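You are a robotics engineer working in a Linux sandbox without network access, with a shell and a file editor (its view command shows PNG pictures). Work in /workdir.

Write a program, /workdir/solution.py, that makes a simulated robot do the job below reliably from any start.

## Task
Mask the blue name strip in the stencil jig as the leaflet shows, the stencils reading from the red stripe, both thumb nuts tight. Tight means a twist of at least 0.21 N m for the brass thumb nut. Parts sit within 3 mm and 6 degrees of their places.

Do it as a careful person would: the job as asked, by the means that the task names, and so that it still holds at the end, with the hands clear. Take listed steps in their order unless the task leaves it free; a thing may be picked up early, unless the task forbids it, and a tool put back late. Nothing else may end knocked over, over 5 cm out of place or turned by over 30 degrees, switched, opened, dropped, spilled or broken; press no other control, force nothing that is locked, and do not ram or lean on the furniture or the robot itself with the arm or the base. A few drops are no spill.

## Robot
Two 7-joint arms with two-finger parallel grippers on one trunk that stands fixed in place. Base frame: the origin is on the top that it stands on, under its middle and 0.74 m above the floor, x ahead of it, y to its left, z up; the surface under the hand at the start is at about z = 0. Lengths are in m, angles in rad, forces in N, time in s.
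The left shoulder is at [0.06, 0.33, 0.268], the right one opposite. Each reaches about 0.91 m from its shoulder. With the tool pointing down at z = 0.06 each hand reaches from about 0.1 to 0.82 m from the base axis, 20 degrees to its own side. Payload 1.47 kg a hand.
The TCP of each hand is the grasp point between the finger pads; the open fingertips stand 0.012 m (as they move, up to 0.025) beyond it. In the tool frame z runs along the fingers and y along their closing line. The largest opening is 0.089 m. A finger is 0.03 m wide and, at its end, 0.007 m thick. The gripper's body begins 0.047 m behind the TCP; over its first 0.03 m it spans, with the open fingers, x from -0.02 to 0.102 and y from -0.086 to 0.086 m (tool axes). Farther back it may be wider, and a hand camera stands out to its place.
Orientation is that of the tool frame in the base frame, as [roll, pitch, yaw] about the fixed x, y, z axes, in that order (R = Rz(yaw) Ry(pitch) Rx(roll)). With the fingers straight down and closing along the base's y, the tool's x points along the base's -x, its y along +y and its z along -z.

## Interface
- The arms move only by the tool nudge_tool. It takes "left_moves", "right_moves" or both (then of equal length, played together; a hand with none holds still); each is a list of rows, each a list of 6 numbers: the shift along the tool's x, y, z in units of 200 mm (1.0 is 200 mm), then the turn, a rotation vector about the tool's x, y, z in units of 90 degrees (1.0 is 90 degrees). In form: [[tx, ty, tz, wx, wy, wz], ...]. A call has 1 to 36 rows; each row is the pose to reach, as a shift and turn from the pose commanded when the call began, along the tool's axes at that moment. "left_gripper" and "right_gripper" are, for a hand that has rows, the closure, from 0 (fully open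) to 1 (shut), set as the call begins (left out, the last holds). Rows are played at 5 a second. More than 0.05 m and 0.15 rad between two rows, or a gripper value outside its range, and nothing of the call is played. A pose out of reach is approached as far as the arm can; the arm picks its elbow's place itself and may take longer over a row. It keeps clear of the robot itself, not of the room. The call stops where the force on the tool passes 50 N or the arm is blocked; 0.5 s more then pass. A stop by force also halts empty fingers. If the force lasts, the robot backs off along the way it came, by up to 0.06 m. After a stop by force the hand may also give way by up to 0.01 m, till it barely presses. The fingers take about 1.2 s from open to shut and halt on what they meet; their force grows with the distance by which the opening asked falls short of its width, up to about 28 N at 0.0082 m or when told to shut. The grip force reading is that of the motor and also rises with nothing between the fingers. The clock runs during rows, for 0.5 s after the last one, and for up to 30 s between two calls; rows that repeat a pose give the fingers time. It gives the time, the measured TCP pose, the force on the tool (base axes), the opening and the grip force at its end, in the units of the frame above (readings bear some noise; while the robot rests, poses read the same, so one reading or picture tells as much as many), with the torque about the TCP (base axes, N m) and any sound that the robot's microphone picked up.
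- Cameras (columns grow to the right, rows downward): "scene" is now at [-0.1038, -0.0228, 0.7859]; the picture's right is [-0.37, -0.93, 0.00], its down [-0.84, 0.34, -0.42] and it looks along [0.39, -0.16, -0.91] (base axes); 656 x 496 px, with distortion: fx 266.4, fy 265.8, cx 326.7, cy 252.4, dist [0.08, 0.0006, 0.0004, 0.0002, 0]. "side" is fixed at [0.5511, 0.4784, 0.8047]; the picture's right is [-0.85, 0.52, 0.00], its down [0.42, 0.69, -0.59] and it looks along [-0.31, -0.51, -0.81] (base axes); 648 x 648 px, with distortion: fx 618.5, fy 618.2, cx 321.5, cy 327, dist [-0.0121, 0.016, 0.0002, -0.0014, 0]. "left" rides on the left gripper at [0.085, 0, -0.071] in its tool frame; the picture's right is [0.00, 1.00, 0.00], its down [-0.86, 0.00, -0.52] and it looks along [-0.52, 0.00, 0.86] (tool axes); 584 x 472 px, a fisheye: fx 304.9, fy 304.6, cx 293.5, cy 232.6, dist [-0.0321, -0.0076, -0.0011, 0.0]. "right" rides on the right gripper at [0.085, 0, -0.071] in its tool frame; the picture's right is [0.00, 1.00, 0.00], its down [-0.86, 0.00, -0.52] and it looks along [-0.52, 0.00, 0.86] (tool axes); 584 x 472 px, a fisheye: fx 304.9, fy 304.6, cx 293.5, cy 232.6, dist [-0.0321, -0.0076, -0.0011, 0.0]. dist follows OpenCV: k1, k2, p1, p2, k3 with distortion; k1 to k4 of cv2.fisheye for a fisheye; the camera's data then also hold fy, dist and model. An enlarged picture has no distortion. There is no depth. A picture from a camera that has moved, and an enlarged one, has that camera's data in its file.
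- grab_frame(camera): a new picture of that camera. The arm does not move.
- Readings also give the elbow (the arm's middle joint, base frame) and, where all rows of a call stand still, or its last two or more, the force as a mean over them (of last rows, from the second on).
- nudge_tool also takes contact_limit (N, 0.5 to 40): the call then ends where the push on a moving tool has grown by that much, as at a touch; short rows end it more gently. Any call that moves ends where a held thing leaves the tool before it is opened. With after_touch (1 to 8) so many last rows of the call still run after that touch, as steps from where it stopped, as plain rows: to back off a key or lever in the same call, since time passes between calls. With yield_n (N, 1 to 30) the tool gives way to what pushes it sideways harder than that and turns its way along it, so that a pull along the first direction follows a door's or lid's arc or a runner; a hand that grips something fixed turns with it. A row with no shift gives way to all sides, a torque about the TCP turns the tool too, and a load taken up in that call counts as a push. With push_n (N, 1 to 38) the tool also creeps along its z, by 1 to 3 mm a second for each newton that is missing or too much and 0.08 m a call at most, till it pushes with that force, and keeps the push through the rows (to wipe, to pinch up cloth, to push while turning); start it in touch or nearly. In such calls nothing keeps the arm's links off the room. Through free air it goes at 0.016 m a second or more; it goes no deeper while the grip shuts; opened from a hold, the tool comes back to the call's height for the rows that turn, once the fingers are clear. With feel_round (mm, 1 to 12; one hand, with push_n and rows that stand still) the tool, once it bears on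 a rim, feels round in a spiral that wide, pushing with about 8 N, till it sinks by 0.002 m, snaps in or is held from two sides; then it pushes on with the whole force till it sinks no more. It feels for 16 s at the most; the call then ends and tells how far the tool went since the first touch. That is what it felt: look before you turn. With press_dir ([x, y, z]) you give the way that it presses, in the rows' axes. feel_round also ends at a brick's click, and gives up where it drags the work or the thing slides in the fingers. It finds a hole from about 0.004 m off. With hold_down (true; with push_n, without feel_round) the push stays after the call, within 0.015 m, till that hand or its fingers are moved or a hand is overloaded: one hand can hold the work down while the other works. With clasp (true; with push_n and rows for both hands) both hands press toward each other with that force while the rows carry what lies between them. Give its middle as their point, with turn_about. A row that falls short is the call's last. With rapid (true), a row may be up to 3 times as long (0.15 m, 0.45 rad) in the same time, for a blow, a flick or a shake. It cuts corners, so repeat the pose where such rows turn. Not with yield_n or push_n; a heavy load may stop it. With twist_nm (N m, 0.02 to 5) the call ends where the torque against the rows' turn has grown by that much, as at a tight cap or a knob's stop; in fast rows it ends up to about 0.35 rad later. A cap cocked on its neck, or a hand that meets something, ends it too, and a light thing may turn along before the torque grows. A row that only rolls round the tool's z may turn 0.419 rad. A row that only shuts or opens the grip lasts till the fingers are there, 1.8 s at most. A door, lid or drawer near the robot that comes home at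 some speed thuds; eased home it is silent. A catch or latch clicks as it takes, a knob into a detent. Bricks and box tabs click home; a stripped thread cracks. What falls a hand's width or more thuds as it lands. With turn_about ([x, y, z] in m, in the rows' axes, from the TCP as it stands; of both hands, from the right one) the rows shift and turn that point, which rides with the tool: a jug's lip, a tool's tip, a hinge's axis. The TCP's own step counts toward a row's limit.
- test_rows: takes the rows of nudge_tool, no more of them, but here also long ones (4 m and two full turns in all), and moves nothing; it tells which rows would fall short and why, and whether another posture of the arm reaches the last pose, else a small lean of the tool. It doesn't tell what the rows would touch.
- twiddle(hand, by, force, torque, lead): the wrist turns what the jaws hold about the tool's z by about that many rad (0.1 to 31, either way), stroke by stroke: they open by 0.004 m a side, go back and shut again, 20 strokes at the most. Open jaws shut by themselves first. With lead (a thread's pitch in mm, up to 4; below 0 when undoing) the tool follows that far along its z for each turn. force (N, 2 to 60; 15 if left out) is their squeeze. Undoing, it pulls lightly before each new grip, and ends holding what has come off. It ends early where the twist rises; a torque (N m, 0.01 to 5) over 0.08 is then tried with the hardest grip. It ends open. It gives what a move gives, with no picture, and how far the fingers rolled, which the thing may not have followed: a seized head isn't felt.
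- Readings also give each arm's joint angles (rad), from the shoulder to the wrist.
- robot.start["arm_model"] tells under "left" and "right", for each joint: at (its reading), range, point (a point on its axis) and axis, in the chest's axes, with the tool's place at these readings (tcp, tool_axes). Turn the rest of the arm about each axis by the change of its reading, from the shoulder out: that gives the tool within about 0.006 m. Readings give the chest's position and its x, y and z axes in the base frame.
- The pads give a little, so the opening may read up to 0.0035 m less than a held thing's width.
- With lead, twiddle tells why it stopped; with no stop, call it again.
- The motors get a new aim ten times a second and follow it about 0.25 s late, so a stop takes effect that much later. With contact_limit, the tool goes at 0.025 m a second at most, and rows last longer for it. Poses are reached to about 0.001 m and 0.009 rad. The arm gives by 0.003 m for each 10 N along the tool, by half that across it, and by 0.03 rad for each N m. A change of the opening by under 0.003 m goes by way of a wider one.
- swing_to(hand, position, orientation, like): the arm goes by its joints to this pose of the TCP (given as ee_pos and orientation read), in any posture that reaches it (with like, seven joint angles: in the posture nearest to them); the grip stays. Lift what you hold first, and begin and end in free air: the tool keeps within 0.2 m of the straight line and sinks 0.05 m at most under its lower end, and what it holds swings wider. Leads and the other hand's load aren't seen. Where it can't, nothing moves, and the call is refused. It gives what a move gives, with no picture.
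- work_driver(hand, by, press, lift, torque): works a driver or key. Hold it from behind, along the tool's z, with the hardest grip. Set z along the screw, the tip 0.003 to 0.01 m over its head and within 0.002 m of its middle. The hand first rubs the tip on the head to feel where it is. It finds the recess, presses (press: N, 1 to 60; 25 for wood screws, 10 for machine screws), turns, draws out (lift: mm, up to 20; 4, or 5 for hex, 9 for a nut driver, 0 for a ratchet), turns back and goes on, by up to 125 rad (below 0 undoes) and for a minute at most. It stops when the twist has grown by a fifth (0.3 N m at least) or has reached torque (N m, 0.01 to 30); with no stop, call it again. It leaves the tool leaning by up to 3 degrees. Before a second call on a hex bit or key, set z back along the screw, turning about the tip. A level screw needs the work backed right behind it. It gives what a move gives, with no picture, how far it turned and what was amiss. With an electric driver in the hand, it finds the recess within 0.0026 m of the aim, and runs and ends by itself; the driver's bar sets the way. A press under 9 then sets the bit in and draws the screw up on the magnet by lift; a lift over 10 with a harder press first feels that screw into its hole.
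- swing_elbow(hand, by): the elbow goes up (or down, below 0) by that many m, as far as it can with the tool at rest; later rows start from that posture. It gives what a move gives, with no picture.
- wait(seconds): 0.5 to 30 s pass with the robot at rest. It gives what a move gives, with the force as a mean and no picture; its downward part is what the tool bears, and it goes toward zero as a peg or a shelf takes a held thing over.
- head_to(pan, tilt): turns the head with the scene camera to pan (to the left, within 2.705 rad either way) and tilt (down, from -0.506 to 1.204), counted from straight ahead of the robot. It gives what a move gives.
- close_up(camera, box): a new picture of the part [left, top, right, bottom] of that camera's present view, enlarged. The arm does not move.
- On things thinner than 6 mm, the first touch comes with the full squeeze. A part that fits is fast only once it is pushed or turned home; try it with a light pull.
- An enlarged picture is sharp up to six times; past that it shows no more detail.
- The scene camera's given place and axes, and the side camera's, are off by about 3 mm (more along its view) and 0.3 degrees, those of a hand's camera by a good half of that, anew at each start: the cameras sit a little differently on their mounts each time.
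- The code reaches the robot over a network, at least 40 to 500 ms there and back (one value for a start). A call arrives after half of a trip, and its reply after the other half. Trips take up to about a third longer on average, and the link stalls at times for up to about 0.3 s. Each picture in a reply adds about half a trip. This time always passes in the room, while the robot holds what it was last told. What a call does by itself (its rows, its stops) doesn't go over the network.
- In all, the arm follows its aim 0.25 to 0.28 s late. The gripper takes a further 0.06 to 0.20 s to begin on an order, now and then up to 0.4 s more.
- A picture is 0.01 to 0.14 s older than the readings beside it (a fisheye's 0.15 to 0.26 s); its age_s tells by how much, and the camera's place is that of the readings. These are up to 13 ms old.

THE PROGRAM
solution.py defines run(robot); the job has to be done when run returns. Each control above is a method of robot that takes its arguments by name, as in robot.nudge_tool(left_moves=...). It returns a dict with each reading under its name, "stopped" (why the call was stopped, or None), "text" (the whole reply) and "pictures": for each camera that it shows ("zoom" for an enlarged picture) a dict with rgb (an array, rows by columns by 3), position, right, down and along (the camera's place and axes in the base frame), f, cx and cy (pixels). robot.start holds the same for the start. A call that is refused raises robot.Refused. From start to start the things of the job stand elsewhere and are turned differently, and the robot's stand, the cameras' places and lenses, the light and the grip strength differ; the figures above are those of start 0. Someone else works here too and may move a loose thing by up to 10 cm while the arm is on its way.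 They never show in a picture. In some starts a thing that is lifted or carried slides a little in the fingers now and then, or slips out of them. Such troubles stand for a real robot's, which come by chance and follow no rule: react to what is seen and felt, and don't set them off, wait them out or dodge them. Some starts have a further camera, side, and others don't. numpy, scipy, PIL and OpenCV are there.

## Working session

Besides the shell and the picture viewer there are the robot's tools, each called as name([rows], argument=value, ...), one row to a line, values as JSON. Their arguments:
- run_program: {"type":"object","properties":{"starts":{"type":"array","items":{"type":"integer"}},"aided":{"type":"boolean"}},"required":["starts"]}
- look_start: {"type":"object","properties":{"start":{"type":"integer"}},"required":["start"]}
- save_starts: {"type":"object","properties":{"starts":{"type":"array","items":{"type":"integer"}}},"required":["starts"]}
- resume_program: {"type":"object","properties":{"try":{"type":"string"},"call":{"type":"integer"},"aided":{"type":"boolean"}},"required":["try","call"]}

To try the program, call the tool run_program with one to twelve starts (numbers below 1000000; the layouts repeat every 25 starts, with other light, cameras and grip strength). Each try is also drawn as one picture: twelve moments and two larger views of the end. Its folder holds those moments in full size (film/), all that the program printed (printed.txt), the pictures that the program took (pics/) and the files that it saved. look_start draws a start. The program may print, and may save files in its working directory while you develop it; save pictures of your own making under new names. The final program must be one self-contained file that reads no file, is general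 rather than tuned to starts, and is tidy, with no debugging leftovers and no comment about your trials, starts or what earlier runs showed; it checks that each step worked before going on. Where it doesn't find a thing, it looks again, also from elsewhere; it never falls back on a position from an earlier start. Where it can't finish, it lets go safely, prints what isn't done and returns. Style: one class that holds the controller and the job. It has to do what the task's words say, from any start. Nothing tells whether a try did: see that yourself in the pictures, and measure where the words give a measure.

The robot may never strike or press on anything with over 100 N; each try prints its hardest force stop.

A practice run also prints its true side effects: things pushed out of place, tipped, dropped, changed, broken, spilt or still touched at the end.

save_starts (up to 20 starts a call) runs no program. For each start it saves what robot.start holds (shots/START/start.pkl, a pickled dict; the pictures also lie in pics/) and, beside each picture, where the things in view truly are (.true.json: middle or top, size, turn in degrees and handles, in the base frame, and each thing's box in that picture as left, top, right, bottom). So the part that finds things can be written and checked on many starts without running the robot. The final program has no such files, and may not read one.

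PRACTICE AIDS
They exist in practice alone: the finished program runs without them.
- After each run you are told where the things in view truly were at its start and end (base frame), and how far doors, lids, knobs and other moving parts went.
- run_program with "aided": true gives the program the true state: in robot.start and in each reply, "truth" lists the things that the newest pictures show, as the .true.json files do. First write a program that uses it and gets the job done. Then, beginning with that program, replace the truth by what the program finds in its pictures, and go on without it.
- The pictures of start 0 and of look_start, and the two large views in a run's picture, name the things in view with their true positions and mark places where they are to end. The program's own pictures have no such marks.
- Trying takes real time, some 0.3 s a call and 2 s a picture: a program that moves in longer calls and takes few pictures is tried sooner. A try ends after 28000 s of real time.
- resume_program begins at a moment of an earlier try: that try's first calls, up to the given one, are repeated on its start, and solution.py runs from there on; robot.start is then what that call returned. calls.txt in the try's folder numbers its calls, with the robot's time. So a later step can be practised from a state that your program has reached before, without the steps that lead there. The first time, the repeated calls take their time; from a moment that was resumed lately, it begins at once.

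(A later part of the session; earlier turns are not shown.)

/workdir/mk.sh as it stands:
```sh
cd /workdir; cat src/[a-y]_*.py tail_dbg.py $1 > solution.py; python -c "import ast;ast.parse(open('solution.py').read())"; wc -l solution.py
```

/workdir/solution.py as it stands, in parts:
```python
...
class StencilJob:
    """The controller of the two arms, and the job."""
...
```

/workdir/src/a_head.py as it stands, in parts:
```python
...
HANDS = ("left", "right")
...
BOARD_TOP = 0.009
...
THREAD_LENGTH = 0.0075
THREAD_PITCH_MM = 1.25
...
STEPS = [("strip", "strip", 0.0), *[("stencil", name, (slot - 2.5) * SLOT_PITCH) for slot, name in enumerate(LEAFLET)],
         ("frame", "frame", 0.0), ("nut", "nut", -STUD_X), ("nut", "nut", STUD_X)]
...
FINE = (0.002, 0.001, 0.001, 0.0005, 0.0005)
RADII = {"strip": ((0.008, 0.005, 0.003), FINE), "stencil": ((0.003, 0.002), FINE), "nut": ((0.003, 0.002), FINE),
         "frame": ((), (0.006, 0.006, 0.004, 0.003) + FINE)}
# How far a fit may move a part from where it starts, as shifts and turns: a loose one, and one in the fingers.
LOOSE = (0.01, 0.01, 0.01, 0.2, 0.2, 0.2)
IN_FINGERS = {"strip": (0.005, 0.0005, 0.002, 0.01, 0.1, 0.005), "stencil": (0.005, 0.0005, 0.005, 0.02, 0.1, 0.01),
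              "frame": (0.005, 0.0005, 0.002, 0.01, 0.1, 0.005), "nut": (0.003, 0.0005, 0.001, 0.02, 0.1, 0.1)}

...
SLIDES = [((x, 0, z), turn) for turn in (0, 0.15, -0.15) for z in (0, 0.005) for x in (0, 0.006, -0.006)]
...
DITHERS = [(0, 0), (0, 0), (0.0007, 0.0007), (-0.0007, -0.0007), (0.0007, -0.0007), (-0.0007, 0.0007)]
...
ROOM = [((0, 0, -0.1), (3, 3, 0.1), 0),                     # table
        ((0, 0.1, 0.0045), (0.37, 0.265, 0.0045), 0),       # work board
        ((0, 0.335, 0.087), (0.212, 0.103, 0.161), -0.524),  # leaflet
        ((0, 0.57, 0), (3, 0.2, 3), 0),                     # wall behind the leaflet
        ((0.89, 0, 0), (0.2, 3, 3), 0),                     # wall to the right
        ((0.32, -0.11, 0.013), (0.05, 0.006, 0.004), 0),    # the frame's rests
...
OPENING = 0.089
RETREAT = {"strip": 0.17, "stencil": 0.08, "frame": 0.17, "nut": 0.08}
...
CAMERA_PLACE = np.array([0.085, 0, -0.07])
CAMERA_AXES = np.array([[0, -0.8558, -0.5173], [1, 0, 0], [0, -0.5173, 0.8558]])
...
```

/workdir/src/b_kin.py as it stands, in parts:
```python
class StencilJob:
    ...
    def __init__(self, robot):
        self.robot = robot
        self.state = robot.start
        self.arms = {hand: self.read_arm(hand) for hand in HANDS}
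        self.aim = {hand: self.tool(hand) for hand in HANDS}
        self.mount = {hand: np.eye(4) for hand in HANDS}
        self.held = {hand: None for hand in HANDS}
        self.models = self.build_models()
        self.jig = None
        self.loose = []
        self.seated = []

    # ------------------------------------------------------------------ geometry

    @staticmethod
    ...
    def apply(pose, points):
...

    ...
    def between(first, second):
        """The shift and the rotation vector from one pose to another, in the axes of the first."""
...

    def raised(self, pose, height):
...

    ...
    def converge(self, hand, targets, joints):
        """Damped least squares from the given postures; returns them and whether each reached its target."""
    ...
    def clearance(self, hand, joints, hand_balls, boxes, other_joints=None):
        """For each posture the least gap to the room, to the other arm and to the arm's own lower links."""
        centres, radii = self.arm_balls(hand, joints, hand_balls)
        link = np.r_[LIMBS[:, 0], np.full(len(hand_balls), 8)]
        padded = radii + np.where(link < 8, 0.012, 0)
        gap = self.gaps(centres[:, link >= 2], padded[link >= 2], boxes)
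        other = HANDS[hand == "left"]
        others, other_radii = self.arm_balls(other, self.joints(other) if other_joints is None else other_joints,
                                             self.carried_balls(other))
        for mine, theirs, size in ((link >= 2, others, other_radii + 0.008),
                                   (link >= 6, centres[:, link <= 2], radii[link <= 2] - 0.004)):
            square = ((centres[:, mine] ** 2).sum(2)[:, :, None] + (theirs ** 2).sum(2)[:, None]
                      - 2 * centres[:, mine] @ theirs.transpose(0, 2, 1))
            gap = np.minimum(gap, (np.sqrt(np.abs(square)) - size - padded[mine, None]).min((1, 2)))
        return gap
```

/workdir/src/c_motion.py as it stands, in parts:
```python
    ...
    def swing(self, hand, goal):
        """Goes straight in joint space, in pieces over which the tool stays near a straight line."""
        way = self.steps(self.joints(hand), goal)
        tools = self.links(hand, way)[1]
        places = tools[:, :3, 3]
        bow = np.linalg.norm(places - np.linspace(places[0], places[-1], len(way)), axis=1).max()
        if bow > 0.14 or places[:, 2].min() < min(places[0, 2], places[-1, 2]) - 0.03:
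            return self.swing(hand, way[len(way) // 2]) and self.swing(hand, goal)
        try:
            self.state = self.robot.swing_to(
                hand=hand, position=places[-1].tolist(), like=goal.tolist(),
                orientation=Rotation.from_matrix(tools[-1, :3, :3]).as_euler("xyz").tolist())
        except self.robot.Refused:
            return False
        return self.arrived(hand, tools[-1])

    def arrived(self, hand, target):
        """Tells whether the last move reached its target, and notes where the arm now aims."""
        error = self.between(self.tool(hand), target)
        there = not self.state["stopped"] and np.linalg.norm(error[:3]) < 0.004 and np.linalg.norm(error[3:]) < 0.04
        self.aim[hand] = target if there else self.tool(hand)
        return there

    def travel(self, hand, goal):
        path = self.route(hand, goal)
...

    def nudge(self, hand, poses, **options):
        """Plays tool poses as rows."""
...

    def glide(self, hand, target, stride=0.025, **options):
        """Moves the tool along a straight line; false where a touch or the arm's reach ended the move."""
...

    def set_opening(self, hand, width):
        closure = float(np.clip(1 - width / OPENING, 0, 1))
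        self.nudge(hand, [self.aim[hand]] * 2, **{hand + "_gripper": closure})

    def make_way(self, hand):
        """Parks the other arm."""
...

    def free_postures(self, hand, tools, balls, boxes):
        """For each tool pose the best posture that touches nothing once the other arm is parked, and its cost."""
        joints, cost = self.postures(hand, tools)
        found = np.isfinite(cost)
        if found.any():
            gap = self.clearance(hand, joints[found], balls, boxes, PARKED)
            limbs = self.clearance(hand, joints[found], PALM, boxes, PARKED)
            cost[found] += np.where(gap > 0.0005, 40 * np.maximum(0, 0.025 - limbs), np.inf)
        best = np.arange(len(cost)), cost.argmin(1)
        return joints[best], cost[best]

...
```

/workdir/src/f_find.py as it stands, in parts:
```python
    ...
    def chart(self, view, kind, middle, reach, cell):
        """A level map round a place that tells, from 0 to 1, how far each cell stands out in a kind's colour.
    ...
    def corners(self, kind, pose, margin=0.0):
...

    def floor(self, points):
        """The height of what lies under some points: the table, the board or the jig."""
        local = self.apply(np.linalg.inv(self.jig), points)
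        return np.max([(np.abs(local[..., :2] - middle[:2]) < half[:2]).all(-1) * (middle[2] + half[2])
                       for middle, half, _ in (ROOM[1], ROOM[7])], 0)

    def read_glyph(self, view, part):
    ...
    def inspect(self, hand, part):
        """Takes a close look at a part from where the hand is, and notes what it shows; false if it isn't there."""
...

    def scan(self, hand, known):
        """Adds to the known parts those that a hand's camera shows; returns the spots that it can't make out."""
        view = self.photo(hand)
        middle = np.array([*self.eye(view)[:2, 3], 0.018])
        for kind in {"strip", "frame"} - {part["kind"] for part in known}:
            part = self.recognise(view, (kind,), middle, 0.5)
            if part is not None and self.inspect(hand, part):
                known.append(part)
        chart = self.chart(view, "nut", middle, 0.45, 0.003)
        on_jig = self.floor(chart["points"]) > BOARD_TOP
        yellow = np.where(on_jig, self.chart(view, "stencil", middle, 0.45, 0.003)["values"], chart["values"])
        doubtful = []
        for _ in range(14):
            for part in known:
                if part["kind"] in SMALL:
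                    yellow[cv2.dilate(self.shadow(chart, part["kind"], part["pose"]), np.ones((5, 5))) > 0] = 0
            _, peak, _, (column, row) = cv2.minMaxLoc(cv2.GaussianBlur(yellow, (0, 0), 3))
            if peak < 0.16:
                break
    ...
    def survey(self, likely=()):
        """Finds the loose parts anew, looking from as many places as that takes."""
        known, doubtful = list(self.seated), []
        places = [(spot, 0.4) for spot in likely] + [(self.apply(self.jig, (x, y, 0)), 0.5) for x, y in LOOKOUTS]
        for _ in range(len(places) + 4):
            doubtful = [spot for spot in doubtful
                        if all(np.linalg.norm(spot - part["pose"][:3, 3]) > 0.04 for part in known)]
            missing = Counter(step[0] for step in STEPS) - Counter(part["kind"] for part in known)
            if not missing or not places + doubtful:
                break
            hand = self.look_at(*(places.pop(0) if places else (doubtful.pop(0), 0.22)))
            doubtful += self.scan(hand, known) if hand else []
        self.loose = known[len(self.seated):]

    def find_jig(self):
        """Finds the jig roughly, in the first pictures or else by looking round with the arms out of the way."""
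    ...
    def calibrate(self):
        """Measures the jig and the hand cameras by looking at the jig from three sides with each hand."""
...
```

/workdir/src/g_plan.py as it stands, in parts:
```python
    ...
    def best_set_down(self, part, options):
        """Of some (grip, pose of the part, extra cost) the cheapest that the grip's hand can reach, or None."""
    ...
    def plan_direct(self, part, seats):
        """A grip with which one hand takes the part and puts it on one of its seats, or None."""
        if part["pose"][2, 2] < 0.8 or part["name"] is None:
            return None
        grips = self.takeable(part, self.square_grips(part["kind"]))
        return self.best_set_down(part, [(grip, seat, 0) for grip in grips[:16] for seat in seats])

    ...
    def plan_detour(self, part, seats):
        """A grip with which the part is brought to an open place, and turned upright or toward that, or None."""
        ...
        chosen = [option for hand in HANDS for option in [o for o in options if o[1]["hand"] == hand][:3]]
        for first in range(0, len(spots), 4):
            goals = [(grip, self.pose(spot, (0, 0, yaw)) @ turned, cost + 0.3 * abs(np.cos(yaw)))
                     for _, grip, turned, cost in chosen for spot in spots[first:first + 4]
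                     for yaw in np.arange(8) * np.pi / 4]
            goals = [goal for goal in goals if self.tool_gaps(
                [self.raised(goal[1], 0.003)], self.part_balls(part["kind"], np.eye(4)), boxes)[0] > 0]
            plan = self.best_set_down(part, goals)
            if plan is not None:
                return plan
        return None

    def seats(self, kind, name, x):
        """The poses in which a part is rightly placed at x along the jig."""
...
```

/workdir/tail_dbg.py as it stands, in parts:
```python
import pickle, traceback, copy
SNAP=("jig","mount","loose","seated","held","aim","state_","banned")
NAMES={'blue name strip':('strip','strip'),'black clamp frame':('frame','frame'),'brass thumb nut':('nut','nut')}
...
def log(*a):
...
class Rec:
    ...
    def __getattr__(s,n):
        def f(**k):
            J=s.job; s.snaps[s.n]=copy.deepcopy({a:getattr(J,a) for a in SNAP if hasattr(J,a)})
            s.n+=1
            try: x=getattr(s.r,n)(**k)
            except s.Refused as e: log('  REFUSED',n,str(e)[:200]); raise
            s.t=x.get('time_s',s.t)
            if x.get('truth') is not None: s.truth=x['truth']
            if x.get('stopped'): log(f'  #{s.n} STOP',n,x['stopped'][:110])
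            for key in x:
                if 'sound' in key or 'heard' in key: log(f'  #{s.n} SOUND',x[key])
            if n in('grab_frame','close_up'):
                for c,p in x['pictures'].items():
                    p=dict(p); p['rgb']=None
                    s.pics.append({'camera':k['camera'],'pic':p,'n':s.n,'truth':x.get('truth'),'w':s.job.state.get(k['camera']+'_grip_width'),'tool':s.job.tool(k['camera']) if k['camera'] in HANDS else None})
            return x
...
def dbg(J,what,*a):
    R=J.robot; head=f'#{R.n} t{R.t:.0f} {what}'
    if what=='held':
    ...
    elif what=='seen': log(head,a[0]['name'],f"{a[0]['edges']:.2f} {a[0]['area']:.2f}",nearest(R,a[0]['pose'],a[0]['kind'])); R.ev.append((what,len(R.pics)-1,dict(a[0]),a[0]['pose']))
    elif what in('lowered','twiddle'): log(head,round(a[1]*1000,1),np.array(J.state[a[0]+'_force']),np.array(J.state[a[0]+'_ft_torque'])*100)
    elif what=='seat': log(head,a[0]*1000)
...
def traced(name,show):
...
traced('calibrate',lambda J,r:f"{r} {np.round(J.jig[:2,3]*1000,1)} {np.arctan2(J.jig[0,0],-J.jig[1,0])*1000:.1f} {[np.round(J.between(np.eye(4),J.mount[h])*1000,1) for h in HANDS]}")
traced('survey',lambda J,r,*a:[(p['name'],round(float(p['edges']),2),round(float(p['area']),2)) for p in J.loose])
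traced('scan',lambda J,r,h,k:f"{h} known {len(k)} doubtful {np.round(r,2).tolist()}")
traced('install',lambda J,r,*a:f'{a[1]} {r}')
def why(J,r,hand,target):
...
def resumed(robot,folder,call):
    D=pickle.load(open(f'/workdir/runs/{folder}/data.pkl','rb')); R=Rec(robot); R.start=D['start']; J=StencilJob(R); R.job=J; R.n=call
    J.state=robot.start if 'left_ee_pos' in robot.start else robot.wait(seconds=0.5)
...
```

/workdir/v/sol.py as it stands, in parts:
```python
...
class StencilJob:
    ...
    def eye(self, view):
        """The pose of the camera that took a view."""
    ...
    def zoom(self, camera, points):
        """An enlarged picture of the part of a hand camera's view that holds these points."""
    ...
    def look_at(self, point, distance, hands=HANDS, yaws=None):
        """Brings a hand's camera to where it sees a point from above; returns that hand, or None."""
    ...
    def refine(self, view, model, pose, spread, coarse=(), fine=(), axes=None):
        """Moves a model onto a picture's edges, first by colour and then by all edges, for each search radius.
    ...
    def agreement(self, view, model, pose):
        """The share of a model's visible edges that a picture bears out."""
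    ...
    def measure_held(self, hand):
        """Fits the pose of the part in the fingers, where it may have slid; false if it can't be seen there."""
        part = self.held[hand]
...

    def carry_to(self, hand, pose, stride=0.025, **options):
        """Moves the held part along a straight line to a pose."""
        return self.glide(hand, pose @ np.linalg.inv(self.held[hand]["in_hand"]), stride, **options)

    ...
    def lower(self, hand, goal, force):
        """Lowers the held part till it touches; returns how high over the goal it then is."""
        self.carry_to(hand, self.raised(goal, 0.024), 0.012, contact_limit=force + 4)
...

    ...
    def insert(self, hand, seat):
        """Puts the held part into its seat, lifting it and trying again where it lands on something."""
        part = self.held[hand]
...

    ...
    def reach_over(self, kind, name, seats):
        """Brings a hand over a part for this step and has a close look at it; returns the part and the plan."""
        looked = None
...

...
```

```bash
cd /workdir && cp -r src src_v1 && python - <<'E'
import re
def sub(f,a,b,n=1):
    s=open(f).read(); assert s.count(a)>=1,(f,a); open(f,'w').write(s.replace(a,b) if n==0 else s.replace(a,b,n))
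sub('src/a_head.py','''        self.seated = []
''','''        self.seated = []
        self.setbacks = []
        self.home = {}
''')
sub('src/a_head.py','''LOOSE = (0.01, 0.01, 0.01, 0.2, 0.2, 0.2)
''','''LOOSE = (0.01, 0.01, 0.01, 0.2, 0.2, 0.2)
LEVEL = (0.01, 0.01, 0.0003, 0.003, 0.003, 0.2)
''')
sub('src/a_head.py','''"nut": (0.003, 0.0005, 0.001, 0.02, 0.1, 0.1)}''','''"nut": (0.003, 0.0005, 0.0001, 0.02, 0.1, 0.1)}''')
sub('src/b_kin.py','other_radii + 0.008','other_radii + 0.024')
sub('src/c_motion.py','''        except self.robot.Refused:
            return False
''','''        except self.robot.Refused:
            self.setbacks.append((hand, tools[-1]))
            return False
''')
sub('src/c_motion.py','''        self.aim[hand] = target if there else self.tool(hand)
''','''        self.aim[hand] = target if there else self.tool(hand)
        if not (there or self.state["stopped"]):
            self.setbacks.append((hand, target))
''')
sub('src/c_motion.py','''        best = np.arange(len(cost)), cost.argmin(1)
''','''        for pose in [pose for which, pose in self.setbacks if which == hand]:
            offset = np.linalg.inv(pose) @ tools
            alike = np.trace(offset[:, :3, :3], axis1=1, axis2=2) > 1 + 2 * np.cos(0.4)
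            cost[alike & (np.linalg.norm(offset[:, :3, 3], axis=1) < 0.1)] += 1.5
        best = np.arange(len(cost)), cost.argmin(1)
''')
sub('src/f_find.py','''        """The height of what lies under some points: the table, the board or the jig."""
        local = self.apply(np.linalg.inv(self.jig), points)
        return np.max([(np.abs(local[..., :2] - middle[:2]) < half[:2]).all(-1) * (middle[2] + half[2])
                       for middle, half, _ in (ROOM[1], ROOM[7])], 0)
''','''        """The height of what lies under some points: the table, the board, the jig or what is seated in it."""
        inverse = np.linalg.inv(self.jig)
        local = self.apply(inverse, points)[..., :2]
        bodies = [middle + np.outer((-1, 1), half) for middle, half, _ in (ROOM[1], ROOM[7])]
        bodies += [self.apply(inverse @ part["pose"], body) for part in self.seated
                   for body in self.models[part["kind"]]["bodies"]]
        return np.max([((local > body.min(0)[:2]) & (local < body.max(0)[:2])).all(-1) * body[:, 2].max()
                       for body in bodies], 0)

    def on_jig(self, part):
        return self.floor(part["pose"][:3, 3]) > BOARD_TOP + 0.001
''')
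sub('src/f_find.py','''        on_jig = self.floor(chart["points"]) > BOARD_TOP
''','''        on_jig = self.floor(chart["points"]) > BOARD_TOP + 0.001
''')
E
cat > src/h_job.py <<'E'

    # ------------------------------------------------------------------ handling a part

    def holding(self, hand):
        part = self.held[hand]
        return part is not None and abs(self.state[hand + "_grip_width"] - part["width"] + 0.001) < 0.004

    def measure_held(self, hand):
        """Fits the pose of the part in the fingers, where it may have slid; false if it can't be seen there."""
        part = self.held[hand]
        kind, model = part["kind"], self.models[part["name"] or part["kind"]]
        view = self.zoom(hand, self.corners(kind, self.tool(hand) @ part["in_hand"], 0.012))
        tool = view["given"] @ np.linalg.inv(self.pose(CAMERA_PLACE, CAMERA_AXES))
        fits = []
        for shift, turn in SLIDES:
            start = tool @ self.pose(shift, (0, turn, 0)) @ part["in_hand"]
            pose = self.refine(view, model, start, IN_FINGERS[kind], *RADII[kind], axes=tool[:3, :3])
            fits.append((self.agreement(view, model, pose) - 0.05 * any((*shift, turn)), pose))
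            if fits[0][0] > 0.8:
                break
        merit, pose = max(fits, key=lambda fit: fit[0])
        self.dbg("held", hand, merit, len(fits), view, model, pose, part["in_hand"], np.linalg.inv(tool) @ pose)
        if merit > 0.5:
            part["in_hand"] = np.linalg.inv(tool) @ pose
        return merit > 0.5

    def shows(self, hand, part, pose):
        """Whether a close picture bears out that a part lies in this pose."""
        model = self.models[part["name"] or part["kind"]]
        view = self.zoom(hand, self.corners(part["kind"], pose, 0.012))
        found = self.refine(view, model, pose, LEVEL, fine=FINE, axes=np.eye(3))
        error, edges = self.between(pose, found), self.agreement(view, model, found)
        self.dbg("shows", part, edges, error, found)
        return edges > 0.45 and np.linalg.norm(error[:3]) < 0.003 and (part["kind"] == "nut" or abs(error[5]) < 0.08)

    def carry_to(self, hand, pose, stride=0.025, **options):
        """Moves the held part along a straight line to a pose."""
        return self.glide(hand, pose @ np.linalg.inv(self.held[hand]["in_hand"]), stride, **options)

    def take(self, part, plan):
        """From over a part: goes down, sees that it is still there, grips it and lifts it."""
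        hand, tool = plan["hand"], part["pose"] @ plan["tool"]
        above, near = tool @ self.pose((0, 0, -0.08)), tool @ self.pose((0, 0, -0.04))
        self.set_opening(hand, plan["opening"])
        if self.glide(hand, above) and self.glide(hand, near, 0.01, contact_limit=8):
            if self.shows(hand, part, part["pose"]):
                self.glide(hand, tool, 0.004, contact_limit=6)
        if np.linalg.norm(self.tool(hand)[:3, 3] - tool[:3, 3]) < 0.004:
            self.set_opening(hand, 0)
            in_hand = self.centred(np.linalg.inv(self.tool(hand)) @ part["pose"], np.linalg.inv(plan["tool"]))
            self.held[hand] = {**part, "width": plan["width"], "in_hand": in_hand}
        if not self.holding(hand):
            self.held[hand] = None
            self.setbacks.append((hand, tool))
            self.set_opening(hand, plan["opening"])
            self.glide(hand, above)
            return False
        self.forget(part)
        if not self.on_jig(part):
            self.home[part["name"]] = part["pose"]
        self.glide(hand, self.raised(self.aim[hand], 0.012), 0.006)
        self.glide(hand, self.raised(above, 0.005), 0.02)
        return self.holding(hand)

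    def centred(self, found, planned):
        """A part's pose in the hand once the fingers have squared it up and drawn it to their middle."""
        slip = self.between(np.eye(4), found @ np.linalg.inv(planned)) * (1, 0, 1, 0, 1, 0)
        return self.pose(slip[:3], slip[3:]) @ planned

    def forget(self, part):
        self.loose = [other for other in self.loose if other is not part]

    def bring(self, plan):
        """Carries the held part to over its goal."""
        hand = plan["hand"]
        tool = self.raised(plan["goal"], 0.06) @ np.linalg.inv(self.held[hand]["in_hand"])
        joints, reached = self.converge(hand, tool[None], plan["there"][None])
        return reached[0] and self.travel(hand, joints[0]) and self.holding(hand)

    def height(self, hand, goal):
        """How high the held part is over a goal."""
        return (self.tool(hand) @ self.held[hand]["in_hand"])[2, 3] - goal[2, 3]

    def lower(self, hand, goal, force):
        """Lowers the held part till it touches; returns how high over the goal it then is."""
        if self.carry_to(hand, self.raised(goal, 0.024), 0.012, contact_limit=force + 4):
            self.carry_to(hand, self.raised(goal, -0.005), 0.002, contact_limit=force)
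        self.dbg("lowered", hand, self.height(hand, goal))
        return self.height(hand, goal)

    def let_go(self, hand):
        """Opens the fingers and draws the hand back; returns the part, in the pose where it was left."""
        part, self.held[hand] = self.held[hand], None
        part["pose"] = self.tool(hand) @ part["in_hand"]
        self.aim[hand] = self.tool(hand)
        self.set_opening(hand, min(part["width"] + 0.012, OPENING))
        self.glide(hand, self.aim[hand] @ self.pose((0, 0, -0.03)), 0.01)
        self.glide(hand, self.aim[hand] @ self.pose((0, 0, 0.03 - RETREAT[part["kind"]])), **{hand + "_gripper": 0.0})
        return part

    def set_aside(self, plan):
        """Puts the held part down on the plan's goal, and looks how it lies there."""
        hand = plan["hand"]
        if not self.bring(plan):
            return False
        self.measure_held(hand)
        self.lower(hand, plan["goal"], 5)
        part = self.let_go(hand)
        if not self.inspect(hand, part):
            return False
        self.loose.append(part)
        return True

    def hover(self, hand, goal):
        """Holds the part over a goal and measures it there."""
        return self.carry_to(hand, self.raised(goal, 0.035)) and self.holding(hand) and self.measure_held(hand)

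    def insert(self, hand, seat):
        """Puts the held part into its seat, lifting it and trying again where it lands on something."""
        for tries, dither in enumerate(DITHERS):
            goal = seat @ self.pose((*dither, 0))
            if not self.hover(hand, goal):
                return False
            if self.lower(hand, goal, 8) < 0.002 + 0.0004 * tries and self.holding(hand):
                return self.shows(hand, self.let_go(hand), seat)
        return False

    def screw_on(self, hand, seat):
        """Feels the held nut onto its stud and turns it till it is tight."""
        for dither in DITHERS:
            goal = self.raised(seat, THREAD_LENGTH) @ self.pose((*dither, 0))
            if not self.hover(hand, goal):
                return False
            self.lower(hand, goal, 5)
            if not self.holding(hand):
                return False
            self.nudge(hand, [self.aim[hand]] * 2, push_n=8, feel_round=4)
            self.dbg("felt", hand, self.height(hand, goal))
            if self.holding(hand) and abs(self.height(hand, goal)) < 0.0018:
                break
        else:
            return False
        for _ in range(7):
            self.state = self.robot.twiddle(hand=hand, by=31, lead=THREAD_PITCH_MM, torque=0.4)
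            self.dbg("twiddle", hand, self.height(hand, seat))
            if self.state["stopped"] or self.height(hand, seat) > THREAD_LENGTH - 0.001:
                break
        tight = "twist" in (self.state["stopped"] or "") and self.height(hand, seat) < 0.002
        self.shows(hand, self.let_go(hand), seat)
        return tight

    # ------------------------------------------------------------------ the job

    def choose(self, step):
        """The loose part to handle next and a plan for it: straight to its seat if that is easy, else by a detour."""
        kind, name, _ = step
        strays = sorted(filter(self.on_jig, self.loose), key=lambda part: -part["pose"][2, 3])
        parts = (strays[:1] or [part for part in self.loose if part["name"] == name]
                 or [part for part in self.loose if part["kind"] == kind and part["name"] is None])
        plans = [(part, self.plan_direct(part, self.seats(*step))) for part in parts
                 if part["name"] == name and len(strays) < 2]
        if all(plan is None or plan["cost"] > 3 for _, plan in plans):
            plans += [(part, self.plan_detour(part, self.seats(*step))) for part in parts]
        return min([(part, plan) for part, plan in plans if plan is not None], default=(None, None),
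                   key=lambda choice: choice[1]["cost"] + 2 * (not choice[1]["direct"]) - 2 * choice[0]["merit"])

    def reach_over(self, step):
        """Brings a hand over a part for this step and has a close look at it; returns the part and the plan."""
        looked = None
        for _ in range(6):
            part, plan = self.choose(step)
            if plan is None:
                break
            hand = plan["hand"]
            self.dbg("plan", part, plan)
            if part is looked and np.abs(plan["above"] - self.joints(hand)).max() < 0.3:
                return part, plan
            if not (self.make_way(hand) and self.travel(hand, plan["above"])):
                self.setbacks.append((hand, part["pose"] @ plan["tool"]))
            elif self.inspect(hand, part):
                self.dbg("seen", part)
                looked = part
            else:
                return part, None
        return None, None

    def attempt(self, step):
        """One try at a step of the leaflet; returns None if all went as planned, else where to look for the part."""
        part, plan = self.reach_over(step)
        if part is None:
            return []
        if plan is None or not self.take(part, plan):
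            self.forget(part)
            return [part["pose"][:3, 3]]
        hand, goal = plan["hand"], plan["goal"]
        if not plan["direct"]:
            done = self.set_aside(plan)
        else:
            done = self.bring(plan) and (self.screw_on if step[0] == "nut" else self.insert)(hand, goal)
            if done:
                self.seated.append({**part, "pose": goal, "step": step})
        if not done and self.holding(hand):
            self.setbacks.append((hand, goal @ plan["tool"]))
            self.put_back(part, plan)
        return None if done else [self.tool(hand)[:3, 3] * (1, 1, 0)]

    def put_back(self, part, plan):
        """Returns the held part to where it lay, or else sets it down right where the hand is."""
        hand = plan["hand"]
        self.glide(hand, self.raised(self.aim[hand], 0.03))
        homes = [self.home.get(part["name"], part["pose"]), part["pose"]]
        back = self.best_set_down(part, [(plan, home, 10 * rank) for rank, home in enumerate(homes)])
        if back is not None:
            self.set_aside(back)
        if self.holding(hand):
            self.glide(hand, self.raised(self.aim[hand], -self.aim[hand][2, 3]), 0.005, contact_limit=5)
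            self.let_go(hand)

    def review(self):
        """Looks at the seated stencils again, and strikes off those that are not in their seats."""
        stencils = [part for part in self.seated if part["kind"] == "stencil"]
        for distance in (0.27, 0.2):
            hand = self.look_at(np.mean([part["pose"][:3, 3] for part in stencils], 0), distance) if stencils else None
            stencils = [part for part in stencils if hand is None or not self.shows(hand, part, part["pose"])]
        self.seated = [part for part in self.seated if not any(part is other for other in stencils)]
        return [part["pose"][:3, 3] for part in stencils] or None

    def steps_left(self):
        return [step for step in STEPS if step not in [part["step"] for part in self.seated]]

    def assemble(self):
        """Works through the leaflet, and looks for the parts again after whatever goes amiss."""
        tries = Counter()
        self.survey()
        while self.steps_left() and tries[self.steps_left()[0]] < 10:
            step = self.steps_left()[0]
            tries[step] += 1
            covering = step[0] == "frame" or step[0] == "stencil" and tries[step] > 2
            lost = self.review() if covering and not any(map(self.on_jig, self.loose)) else None
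            lost = lost or self.attempt(step)
            if lost is not None:
                self.held = {hand: None for hand in HANDS}
                if not lost or tries[step] % 3 == 0:
                    self.loose = []
                self.survey(lost)

    def run(self):
        if self.find_jig() and self.calibrate():
            self.assemble()
        for hand in HANDS:
            self.make_way(hand)
        for kind, name, _ in self.steps_left():
            print(f"Not done: the {name} is not in its place.")
E
python - <<'E'
def sub(f,a,b,n=1):
    s=open(f).read(); assert s.count(a)>=1,(f,a); open(f,'w').write(s.replace(a,b) if n==0 else s.replace(a,b,n))
import os; os.chdir('/workdir')
sub('src/f_find.py','''        """Finds the loose parts anew, looking from as many places as that takes."""
        known, doubtful = list(self.seated), []
''','''        """Finds the parts that aren't known, looking from as many places as that takes."""
        known, doubtful = self.seated + self.loose, []
''')
sub('src/g_plan.py','''[(grip, seat, 0) for grip in grips[:16] for seat in seats])''','''[({**grip, "direct": True}, seat, 0) for grip in grips[:16] for seat in seats])''')
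sub('src/g_plan.py','''            if plan is not None:
                return plan
''','''            if plan is not None:
                return {**plan, "direct": False}
''')
sub('tail_dbg.py','"state_","banned"','"setbacks","home"')
sub('tail_dbg.py',"""    elif what in('lowered','twiddle'): log""","""    elif what=='shows': log(head,a[0]['name'],f'{a[1]:.2f}',a[2][[0,1,2,5]]*1000); R.ev.append((what,len(R.pics)-1,dict(a[0]),a[3]))
    elif what=='felt': log(head,round(a[1]*1000,1),J.state['text'][:300])
    elif what in('lowered','twiddle'): log""")
sub('tail_dbg.py',"""traced('install',lambda J,r,*a:f'{a[1]} {r}')""","""traced('attempt',lambda J,r,*a:f'{a[0][1]} {"ok" if r is None else np.round(r,3).tolist()}')
traced('review',lambda J,r:f'{r}')
traced('put_back',lambda J,r,*a:'')""")
sub('tail_dbg.py',"""            if x.get('stopped'): log""","""            if x.get('stopped') and 'as much as was asked' not in x['stopped']: log""")
sub('tail_dbg.py',"""[(p['name'],round(float(p['edges']),2),round(float(p['area']),2)) for p in J.loose])""","""' '.join(f"{p['name']}:{p['edges']:.2f}/{p['area']:.2f}" for p in J.loose))""")
E
cat > x2.py <<'E'
STEPS[:]=STEPS[-3:]
E
sh mk.sh x2.py
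```

```text
1399 solution.py
Traceback (most recent call last):
  File "<stdin>", line 4, in <module>
  File "<stdin>", line 3, in sub
AssertionError: ('src/a_head.py', '        self.seated = []\n')
```

run_program(starts=[0,3,5,7], aided=true)

```text
start 0: the program ran to its end; ended at 68 s after 45 calls; force stops 0; side effects: none; picture: runs/017_start0/film.png
truly, at the start (base frame, m): blue name strip middle [0.202, -0.16, 0.019], turned -90.0 degrees; arrow stencil middle [0.319, 0.231, 0.015], turned -176.0 degrees; one stencil middle [0.434, 0.219, 0.015], turned 106.0 degrees; zero stencil middle [0.405, 0.108, 0.019], turned 36.0 degrees; zero stencil middle [0.182, 0.087, 0.019], turned -117.0 degrees; letter stencil middle [0.108, 0.22, 0.01], turned 41.0 degrees; star stencil middle [0.423, -0.128, 0.019], turned -71.0 degrees; black clamp frame middle [0.262, -0.531, 0.019], turned -168.0 degrees; brass thumb nut middle [0.319, -0.36, 0.018], turned 97.0 degrees; brass thumb nut middle [0.076, -0.158, 0.009], turned -121.0 degrees; stencil leaflet middle [0.586, -0.16, 0.142], turned -90.0 degrees; stencil jig middle [0.322, -0.16, 0.036], turned -90.0 degrees; stencil work board middle [0.422, -0.16, 0.009], turned -90.0 degrees
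truly, at the end (base frame, m): blue name strip middle [0.202, -0.16, 0.019], turned -90.0 degrees; arrow stencil middle [0.319, 0.231, 0.015], turned -176.0 degrees; one stencil middle [0.434, 0.219, 0.015], turned 106.0 degrees; zero stencil middle [0.405, 0.108, 0.019], turned 36.0 degrees; zero stencil middle [0.182, 0.087, 0.019], turned -117.0 degrees; letter stencil middle [0.108, 0.22, 0.01], turned 41.0 degrees; star stencil middle [0.423, -0.128, 0.019], turned -71.0 degrees; black clamp frame middle [0.262, -0.531, 0.019], turned -168.0 degrees; brass thumb nut middle [0.319, -0.36, 0.018], turned 97.0 degrees; brass thumb nut middle [0.076, -0.158, 0.009], turned -121.0 degrees
Traceback (most recent call last):
  File "solution.py", line 1394, in run
    try: main(J)
         ~~~~^^^
  File "solution.py", line 1390, in main
    def main(J): J.run()
                 ~~~~~^^
  File "solution.py", line 1316, in run
    self.assemble()
    ~~~~~~~~~~~~~^^
  File "solution.py", line 1306, in assemble
    lost = self.review() if covering and not any(map(self.on_jig, self.loose)) else None
                                                     ^^^^^^^^^^^
AttributeError: 'StencilJob' object has no attribute 'on_jig'

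seated 0 t 64 calls 45

start 3: the program ran to its end; ended at 75 s after 48 calls; force stops 0; side effects: none; picture: runs/017_start3/film.png
truly, at the start (base frame, m): blue name strip middle [0.252, -0.01, 0.019], turned -90.0 degrees; arrow stencil middle [0.478, 0.327, 0.019], turned 48.0 degrees; one stencil middle [0.528, 0.248, 0.019], turned -39.0 degrees; zero stencil middle [0.092, 0.161, 0.01], turned 7.0 degrees; zero stencil middle [0.127, 0.011, 0.01], turned 78.0 degrees; letter stencil middle [0.34, 0.35, 0.015], turned 160.0 degrees; star stencil middle [0.247, 0.251, 0.019], turned -5.0 degrees; black clamp frame middle [0.401, -0.412, 0.013], turned -77.0 degrees; brass thumb nut middle [0.166, -0.138, 0.009], turned -154.0 degrees; brass thumb nut middle [0.17, -0.238, 0.009], turned 158.0 degrees; stencil leaflet middle [0.636, -0.01, 0.142], turned -90.0 degrees; stencil work board middle [0.472, -0.01, 0.009], turned -90.0 degrees; stencil jig middle [0.372, -0.01, 0.036], turned -90.0 degrees
truly, at the end (base frame, m): blue name strip middle [0.252, -0.01, 0.019], turned -90.0 degrees; arrow stencil middle [0.478, 0.327, 0.019], turned 48.0 degrees; one stencil middle [0.528, 0.248, 0.019], turned -39.0 degrees; zero stencil middle [0.092, 0.161, 0.01], turned 7.0 degrees; zero stencil middle [0.127, 0.011, 0.01], turned 78.0 degrees; letter stencil middle [0.34, 0.35, 0.015], turned 160.0 degrees; star stencil middle [0.247, 0.251, 0.019], turned -5.0 degrees; black clamp frame middle [0.401, -0.412, 0.013], turned -77.0 degrees; brass thumb nut middle [0.166, -0.138, 0.009], turned -154.0 degrees; brass thumb nut middle [0.17, -0.238, 0.009], turned 158.0 degrees
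Traceback (most recent call last):
  File "solution.py", line 1394, in run
    try: main(J)
         ~~~~^^^
  File "solution.py", line 1390, in main
    def main(J): J.run()
                 ~~~~~^^
  File "solution.py", line 1316, in run
    self.assemble()
    ~~~~~~~~~~~~~^^
  File "solution.py", line 1306, in assemble
    lost = self.review() if covering and not any(map(self.on_jig, self.loose)) else None
                                                     ^^^^^^^^^^^
AttributeError: 'StencilJob' object has no attribute 'on_jig'

seated 0 t 71 calls 48

start 5: the program ran to its end; ended at 100 s after 53 calls; force stops 0; side effects: none; picture: runs/017_start5/film.png
truly, at the start (base frame, m): blue name strip middle [0.193, -0.182, 0.017], turned 106.0 degrees; arrow stencil middle [0.507, 0.249, 0.019], turned -60.0 degrees; one stencil middle [0.209, 0.068, 0.015], turned -79.0 degrees; zero stencil middle [0.306, 0.222, 0.019], turned -122.0 degrees; zero stencil middle [0.49, 0.009, 0.019], turned 155.0 degrees; letter stencil middle [0.402, 0.172, 0.019], turned 61.0 degrees; star stencil middle [0.183, 0.23, 0.015], turned 109.0 degrees; black clamp frame middle [0.392, -0.425, 0.022], turned 0.0 degrees; brass thumb nut middle [0.475, -0.302, 0.018], turned -158.0 degrees; brass thumb nut middle [0.446, -0.515, 0.009], turned 42.0 degrees; stencil jig middle [0.372, -0.11, 0.036], turned -90.0 degrees; stencil work board middle [0.472, -0.11, 0.009], turned -90.0 degrees; stencil leaflet middle [0.636, -0.11, 0.142], turned -90.0 degrees
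truly, at the end (base frame, m): blue name strip middle [0.193, -0.182, 0.017], turned 106.0 degrees; arrow stencil middle [0.507, 0.249, 0.019], turned -60.0 degrees; one stencil middle [0.209, 0.068, 0.015], turned -79.0 degrees; zero stencil middle [0.306, 0.222, 0.019], turned -122.0 degrees; zero stencil middle [0.49, 0.009, 0.019], turned 155.0 degrees; letter stencil middle [0.402, 0.172, 0.019], turned 61.0 degrees; star stencil middle [0.183, 0.23, 0.015], turned 109.0 degrees; black clamp frame middle [0.392, -0.425, 0.022], turned 0.0 degrees; brass thumb nut middle [0.475, -0.302, 0.018], turned -158.0 degrees; brass thumb nut middle [0.446, -0.515, 0.009], turned 42.0 degrees
Traceback (most recent call last):
  File "solution.py", line 1394, in run
    try: main(J)
         ~~~~^^^
  File "solution.py", line 1390, in main
    def main(J): J.run()
                 ~~~~~^^
  File "solution.py", line 1316, in run
    self.assemble()
    ~~~~~~~~~~~~~^^
  File "solution.py", line 1306, in assemble
    lost = self.review() if covering and not any(map(self.on_jig, self.loose)) else None
                                                     ^^^^^^^^^^^
AttributeError: 'StencilJob' object has no attribute 'on_jig'

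seated 0 t 92 calls 53

start 7: the program ran to its end; ended at 83 s after 48 calls; force stops 0; side effects: none; picture: runs/017_start7/film.png
truly, at the start (base frame, m): blue name strip middle [0.252, -0.11, 0.019], turned -90.0 degrees; arrow stencil middle [0.531, 0.252, 0.019], turned 86.0 degrees; one stencil middle [0.197, 0.166, 0.015], turned 143.0 degrees; zero stencil middle [0.452, 0.253, 0.015], turned -4.0 degrees; zero stencil middle [0.468, 0.044, 0.019], turned 171.0 degrees; letter stencil middle [0.462, 0.17, 0.019], turned -14.0 degrees; star stencil middle [0.366, 0.275, 0.015], turned 120.0 degrees; black clamp frame middle [0.239, -0.433, 0.02], turned -1.0 degrees; brass thumb nut middle [0.135, -0.198, 0.009], turned -113.0 degrees; brass thumb nut middle [0.477, -0.03, 0.018], turned 16.0 degrees; stencil jig middle [0.372, -0.11, 0.036], turned -90.0 degrees; stencil work board middle [0.472, -0.11, 0.009], turned -90.0 degrees; stencil leaflet middle [0.636, -0.11, 0.142], turned -90.0 degrees
truly, at the end (base frame, m): blue name strip middle [0.252, -0.11, 0.019], turned -90.0 degrees; arrow stencil middle [0.531, 0.252, 0.019], turned 86.0 degrees; one stencil middle [0.197, 0.166, 0.015], turned 143.0 degrees; zero stencil middle [0.452, 0.253, 0.015], turned -4.0 degrees; zero stencil middle [0.468, 0.044, 0.019], turned 171.0 degrees; letter stencil middle [0.462, 0.17, 0.019], turned -14.0 degrees; star stencil middle [0.366, 0.275, 0.015], turned 120.0 degrees; black clamp frame middle [0.239, -0.433, 0.02], turned -1.0 degrees; brass thumb nut middle [0.135, -0.198, 0.009], turned -113.0 degrees; brass thumb nut middle [0.477, -0.03, 0.018], turned 16.0 degrees
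Traceback (most recent call last):
  File "solution.py", line 1394, in run
    try: main(J)
         ~~~~^^^
  File "solution.py", line 1390, in main
    def main(J): J.run()
                 ~~~~~^^
  File "solution.py", line 1316, in run
    self.assemble()
    ~~~~~~~~~~~~~^^
  File "solution.py", line 1306, in assemble
    lost = self.review() if covering and not any(map(self.on_jig, self.loose)) else None
                                                     ^^^^^^^^^^^
AttributeError: 'StencilJob' object has no attribute 'on_jig'

seated 0 t 78 calls 48
```

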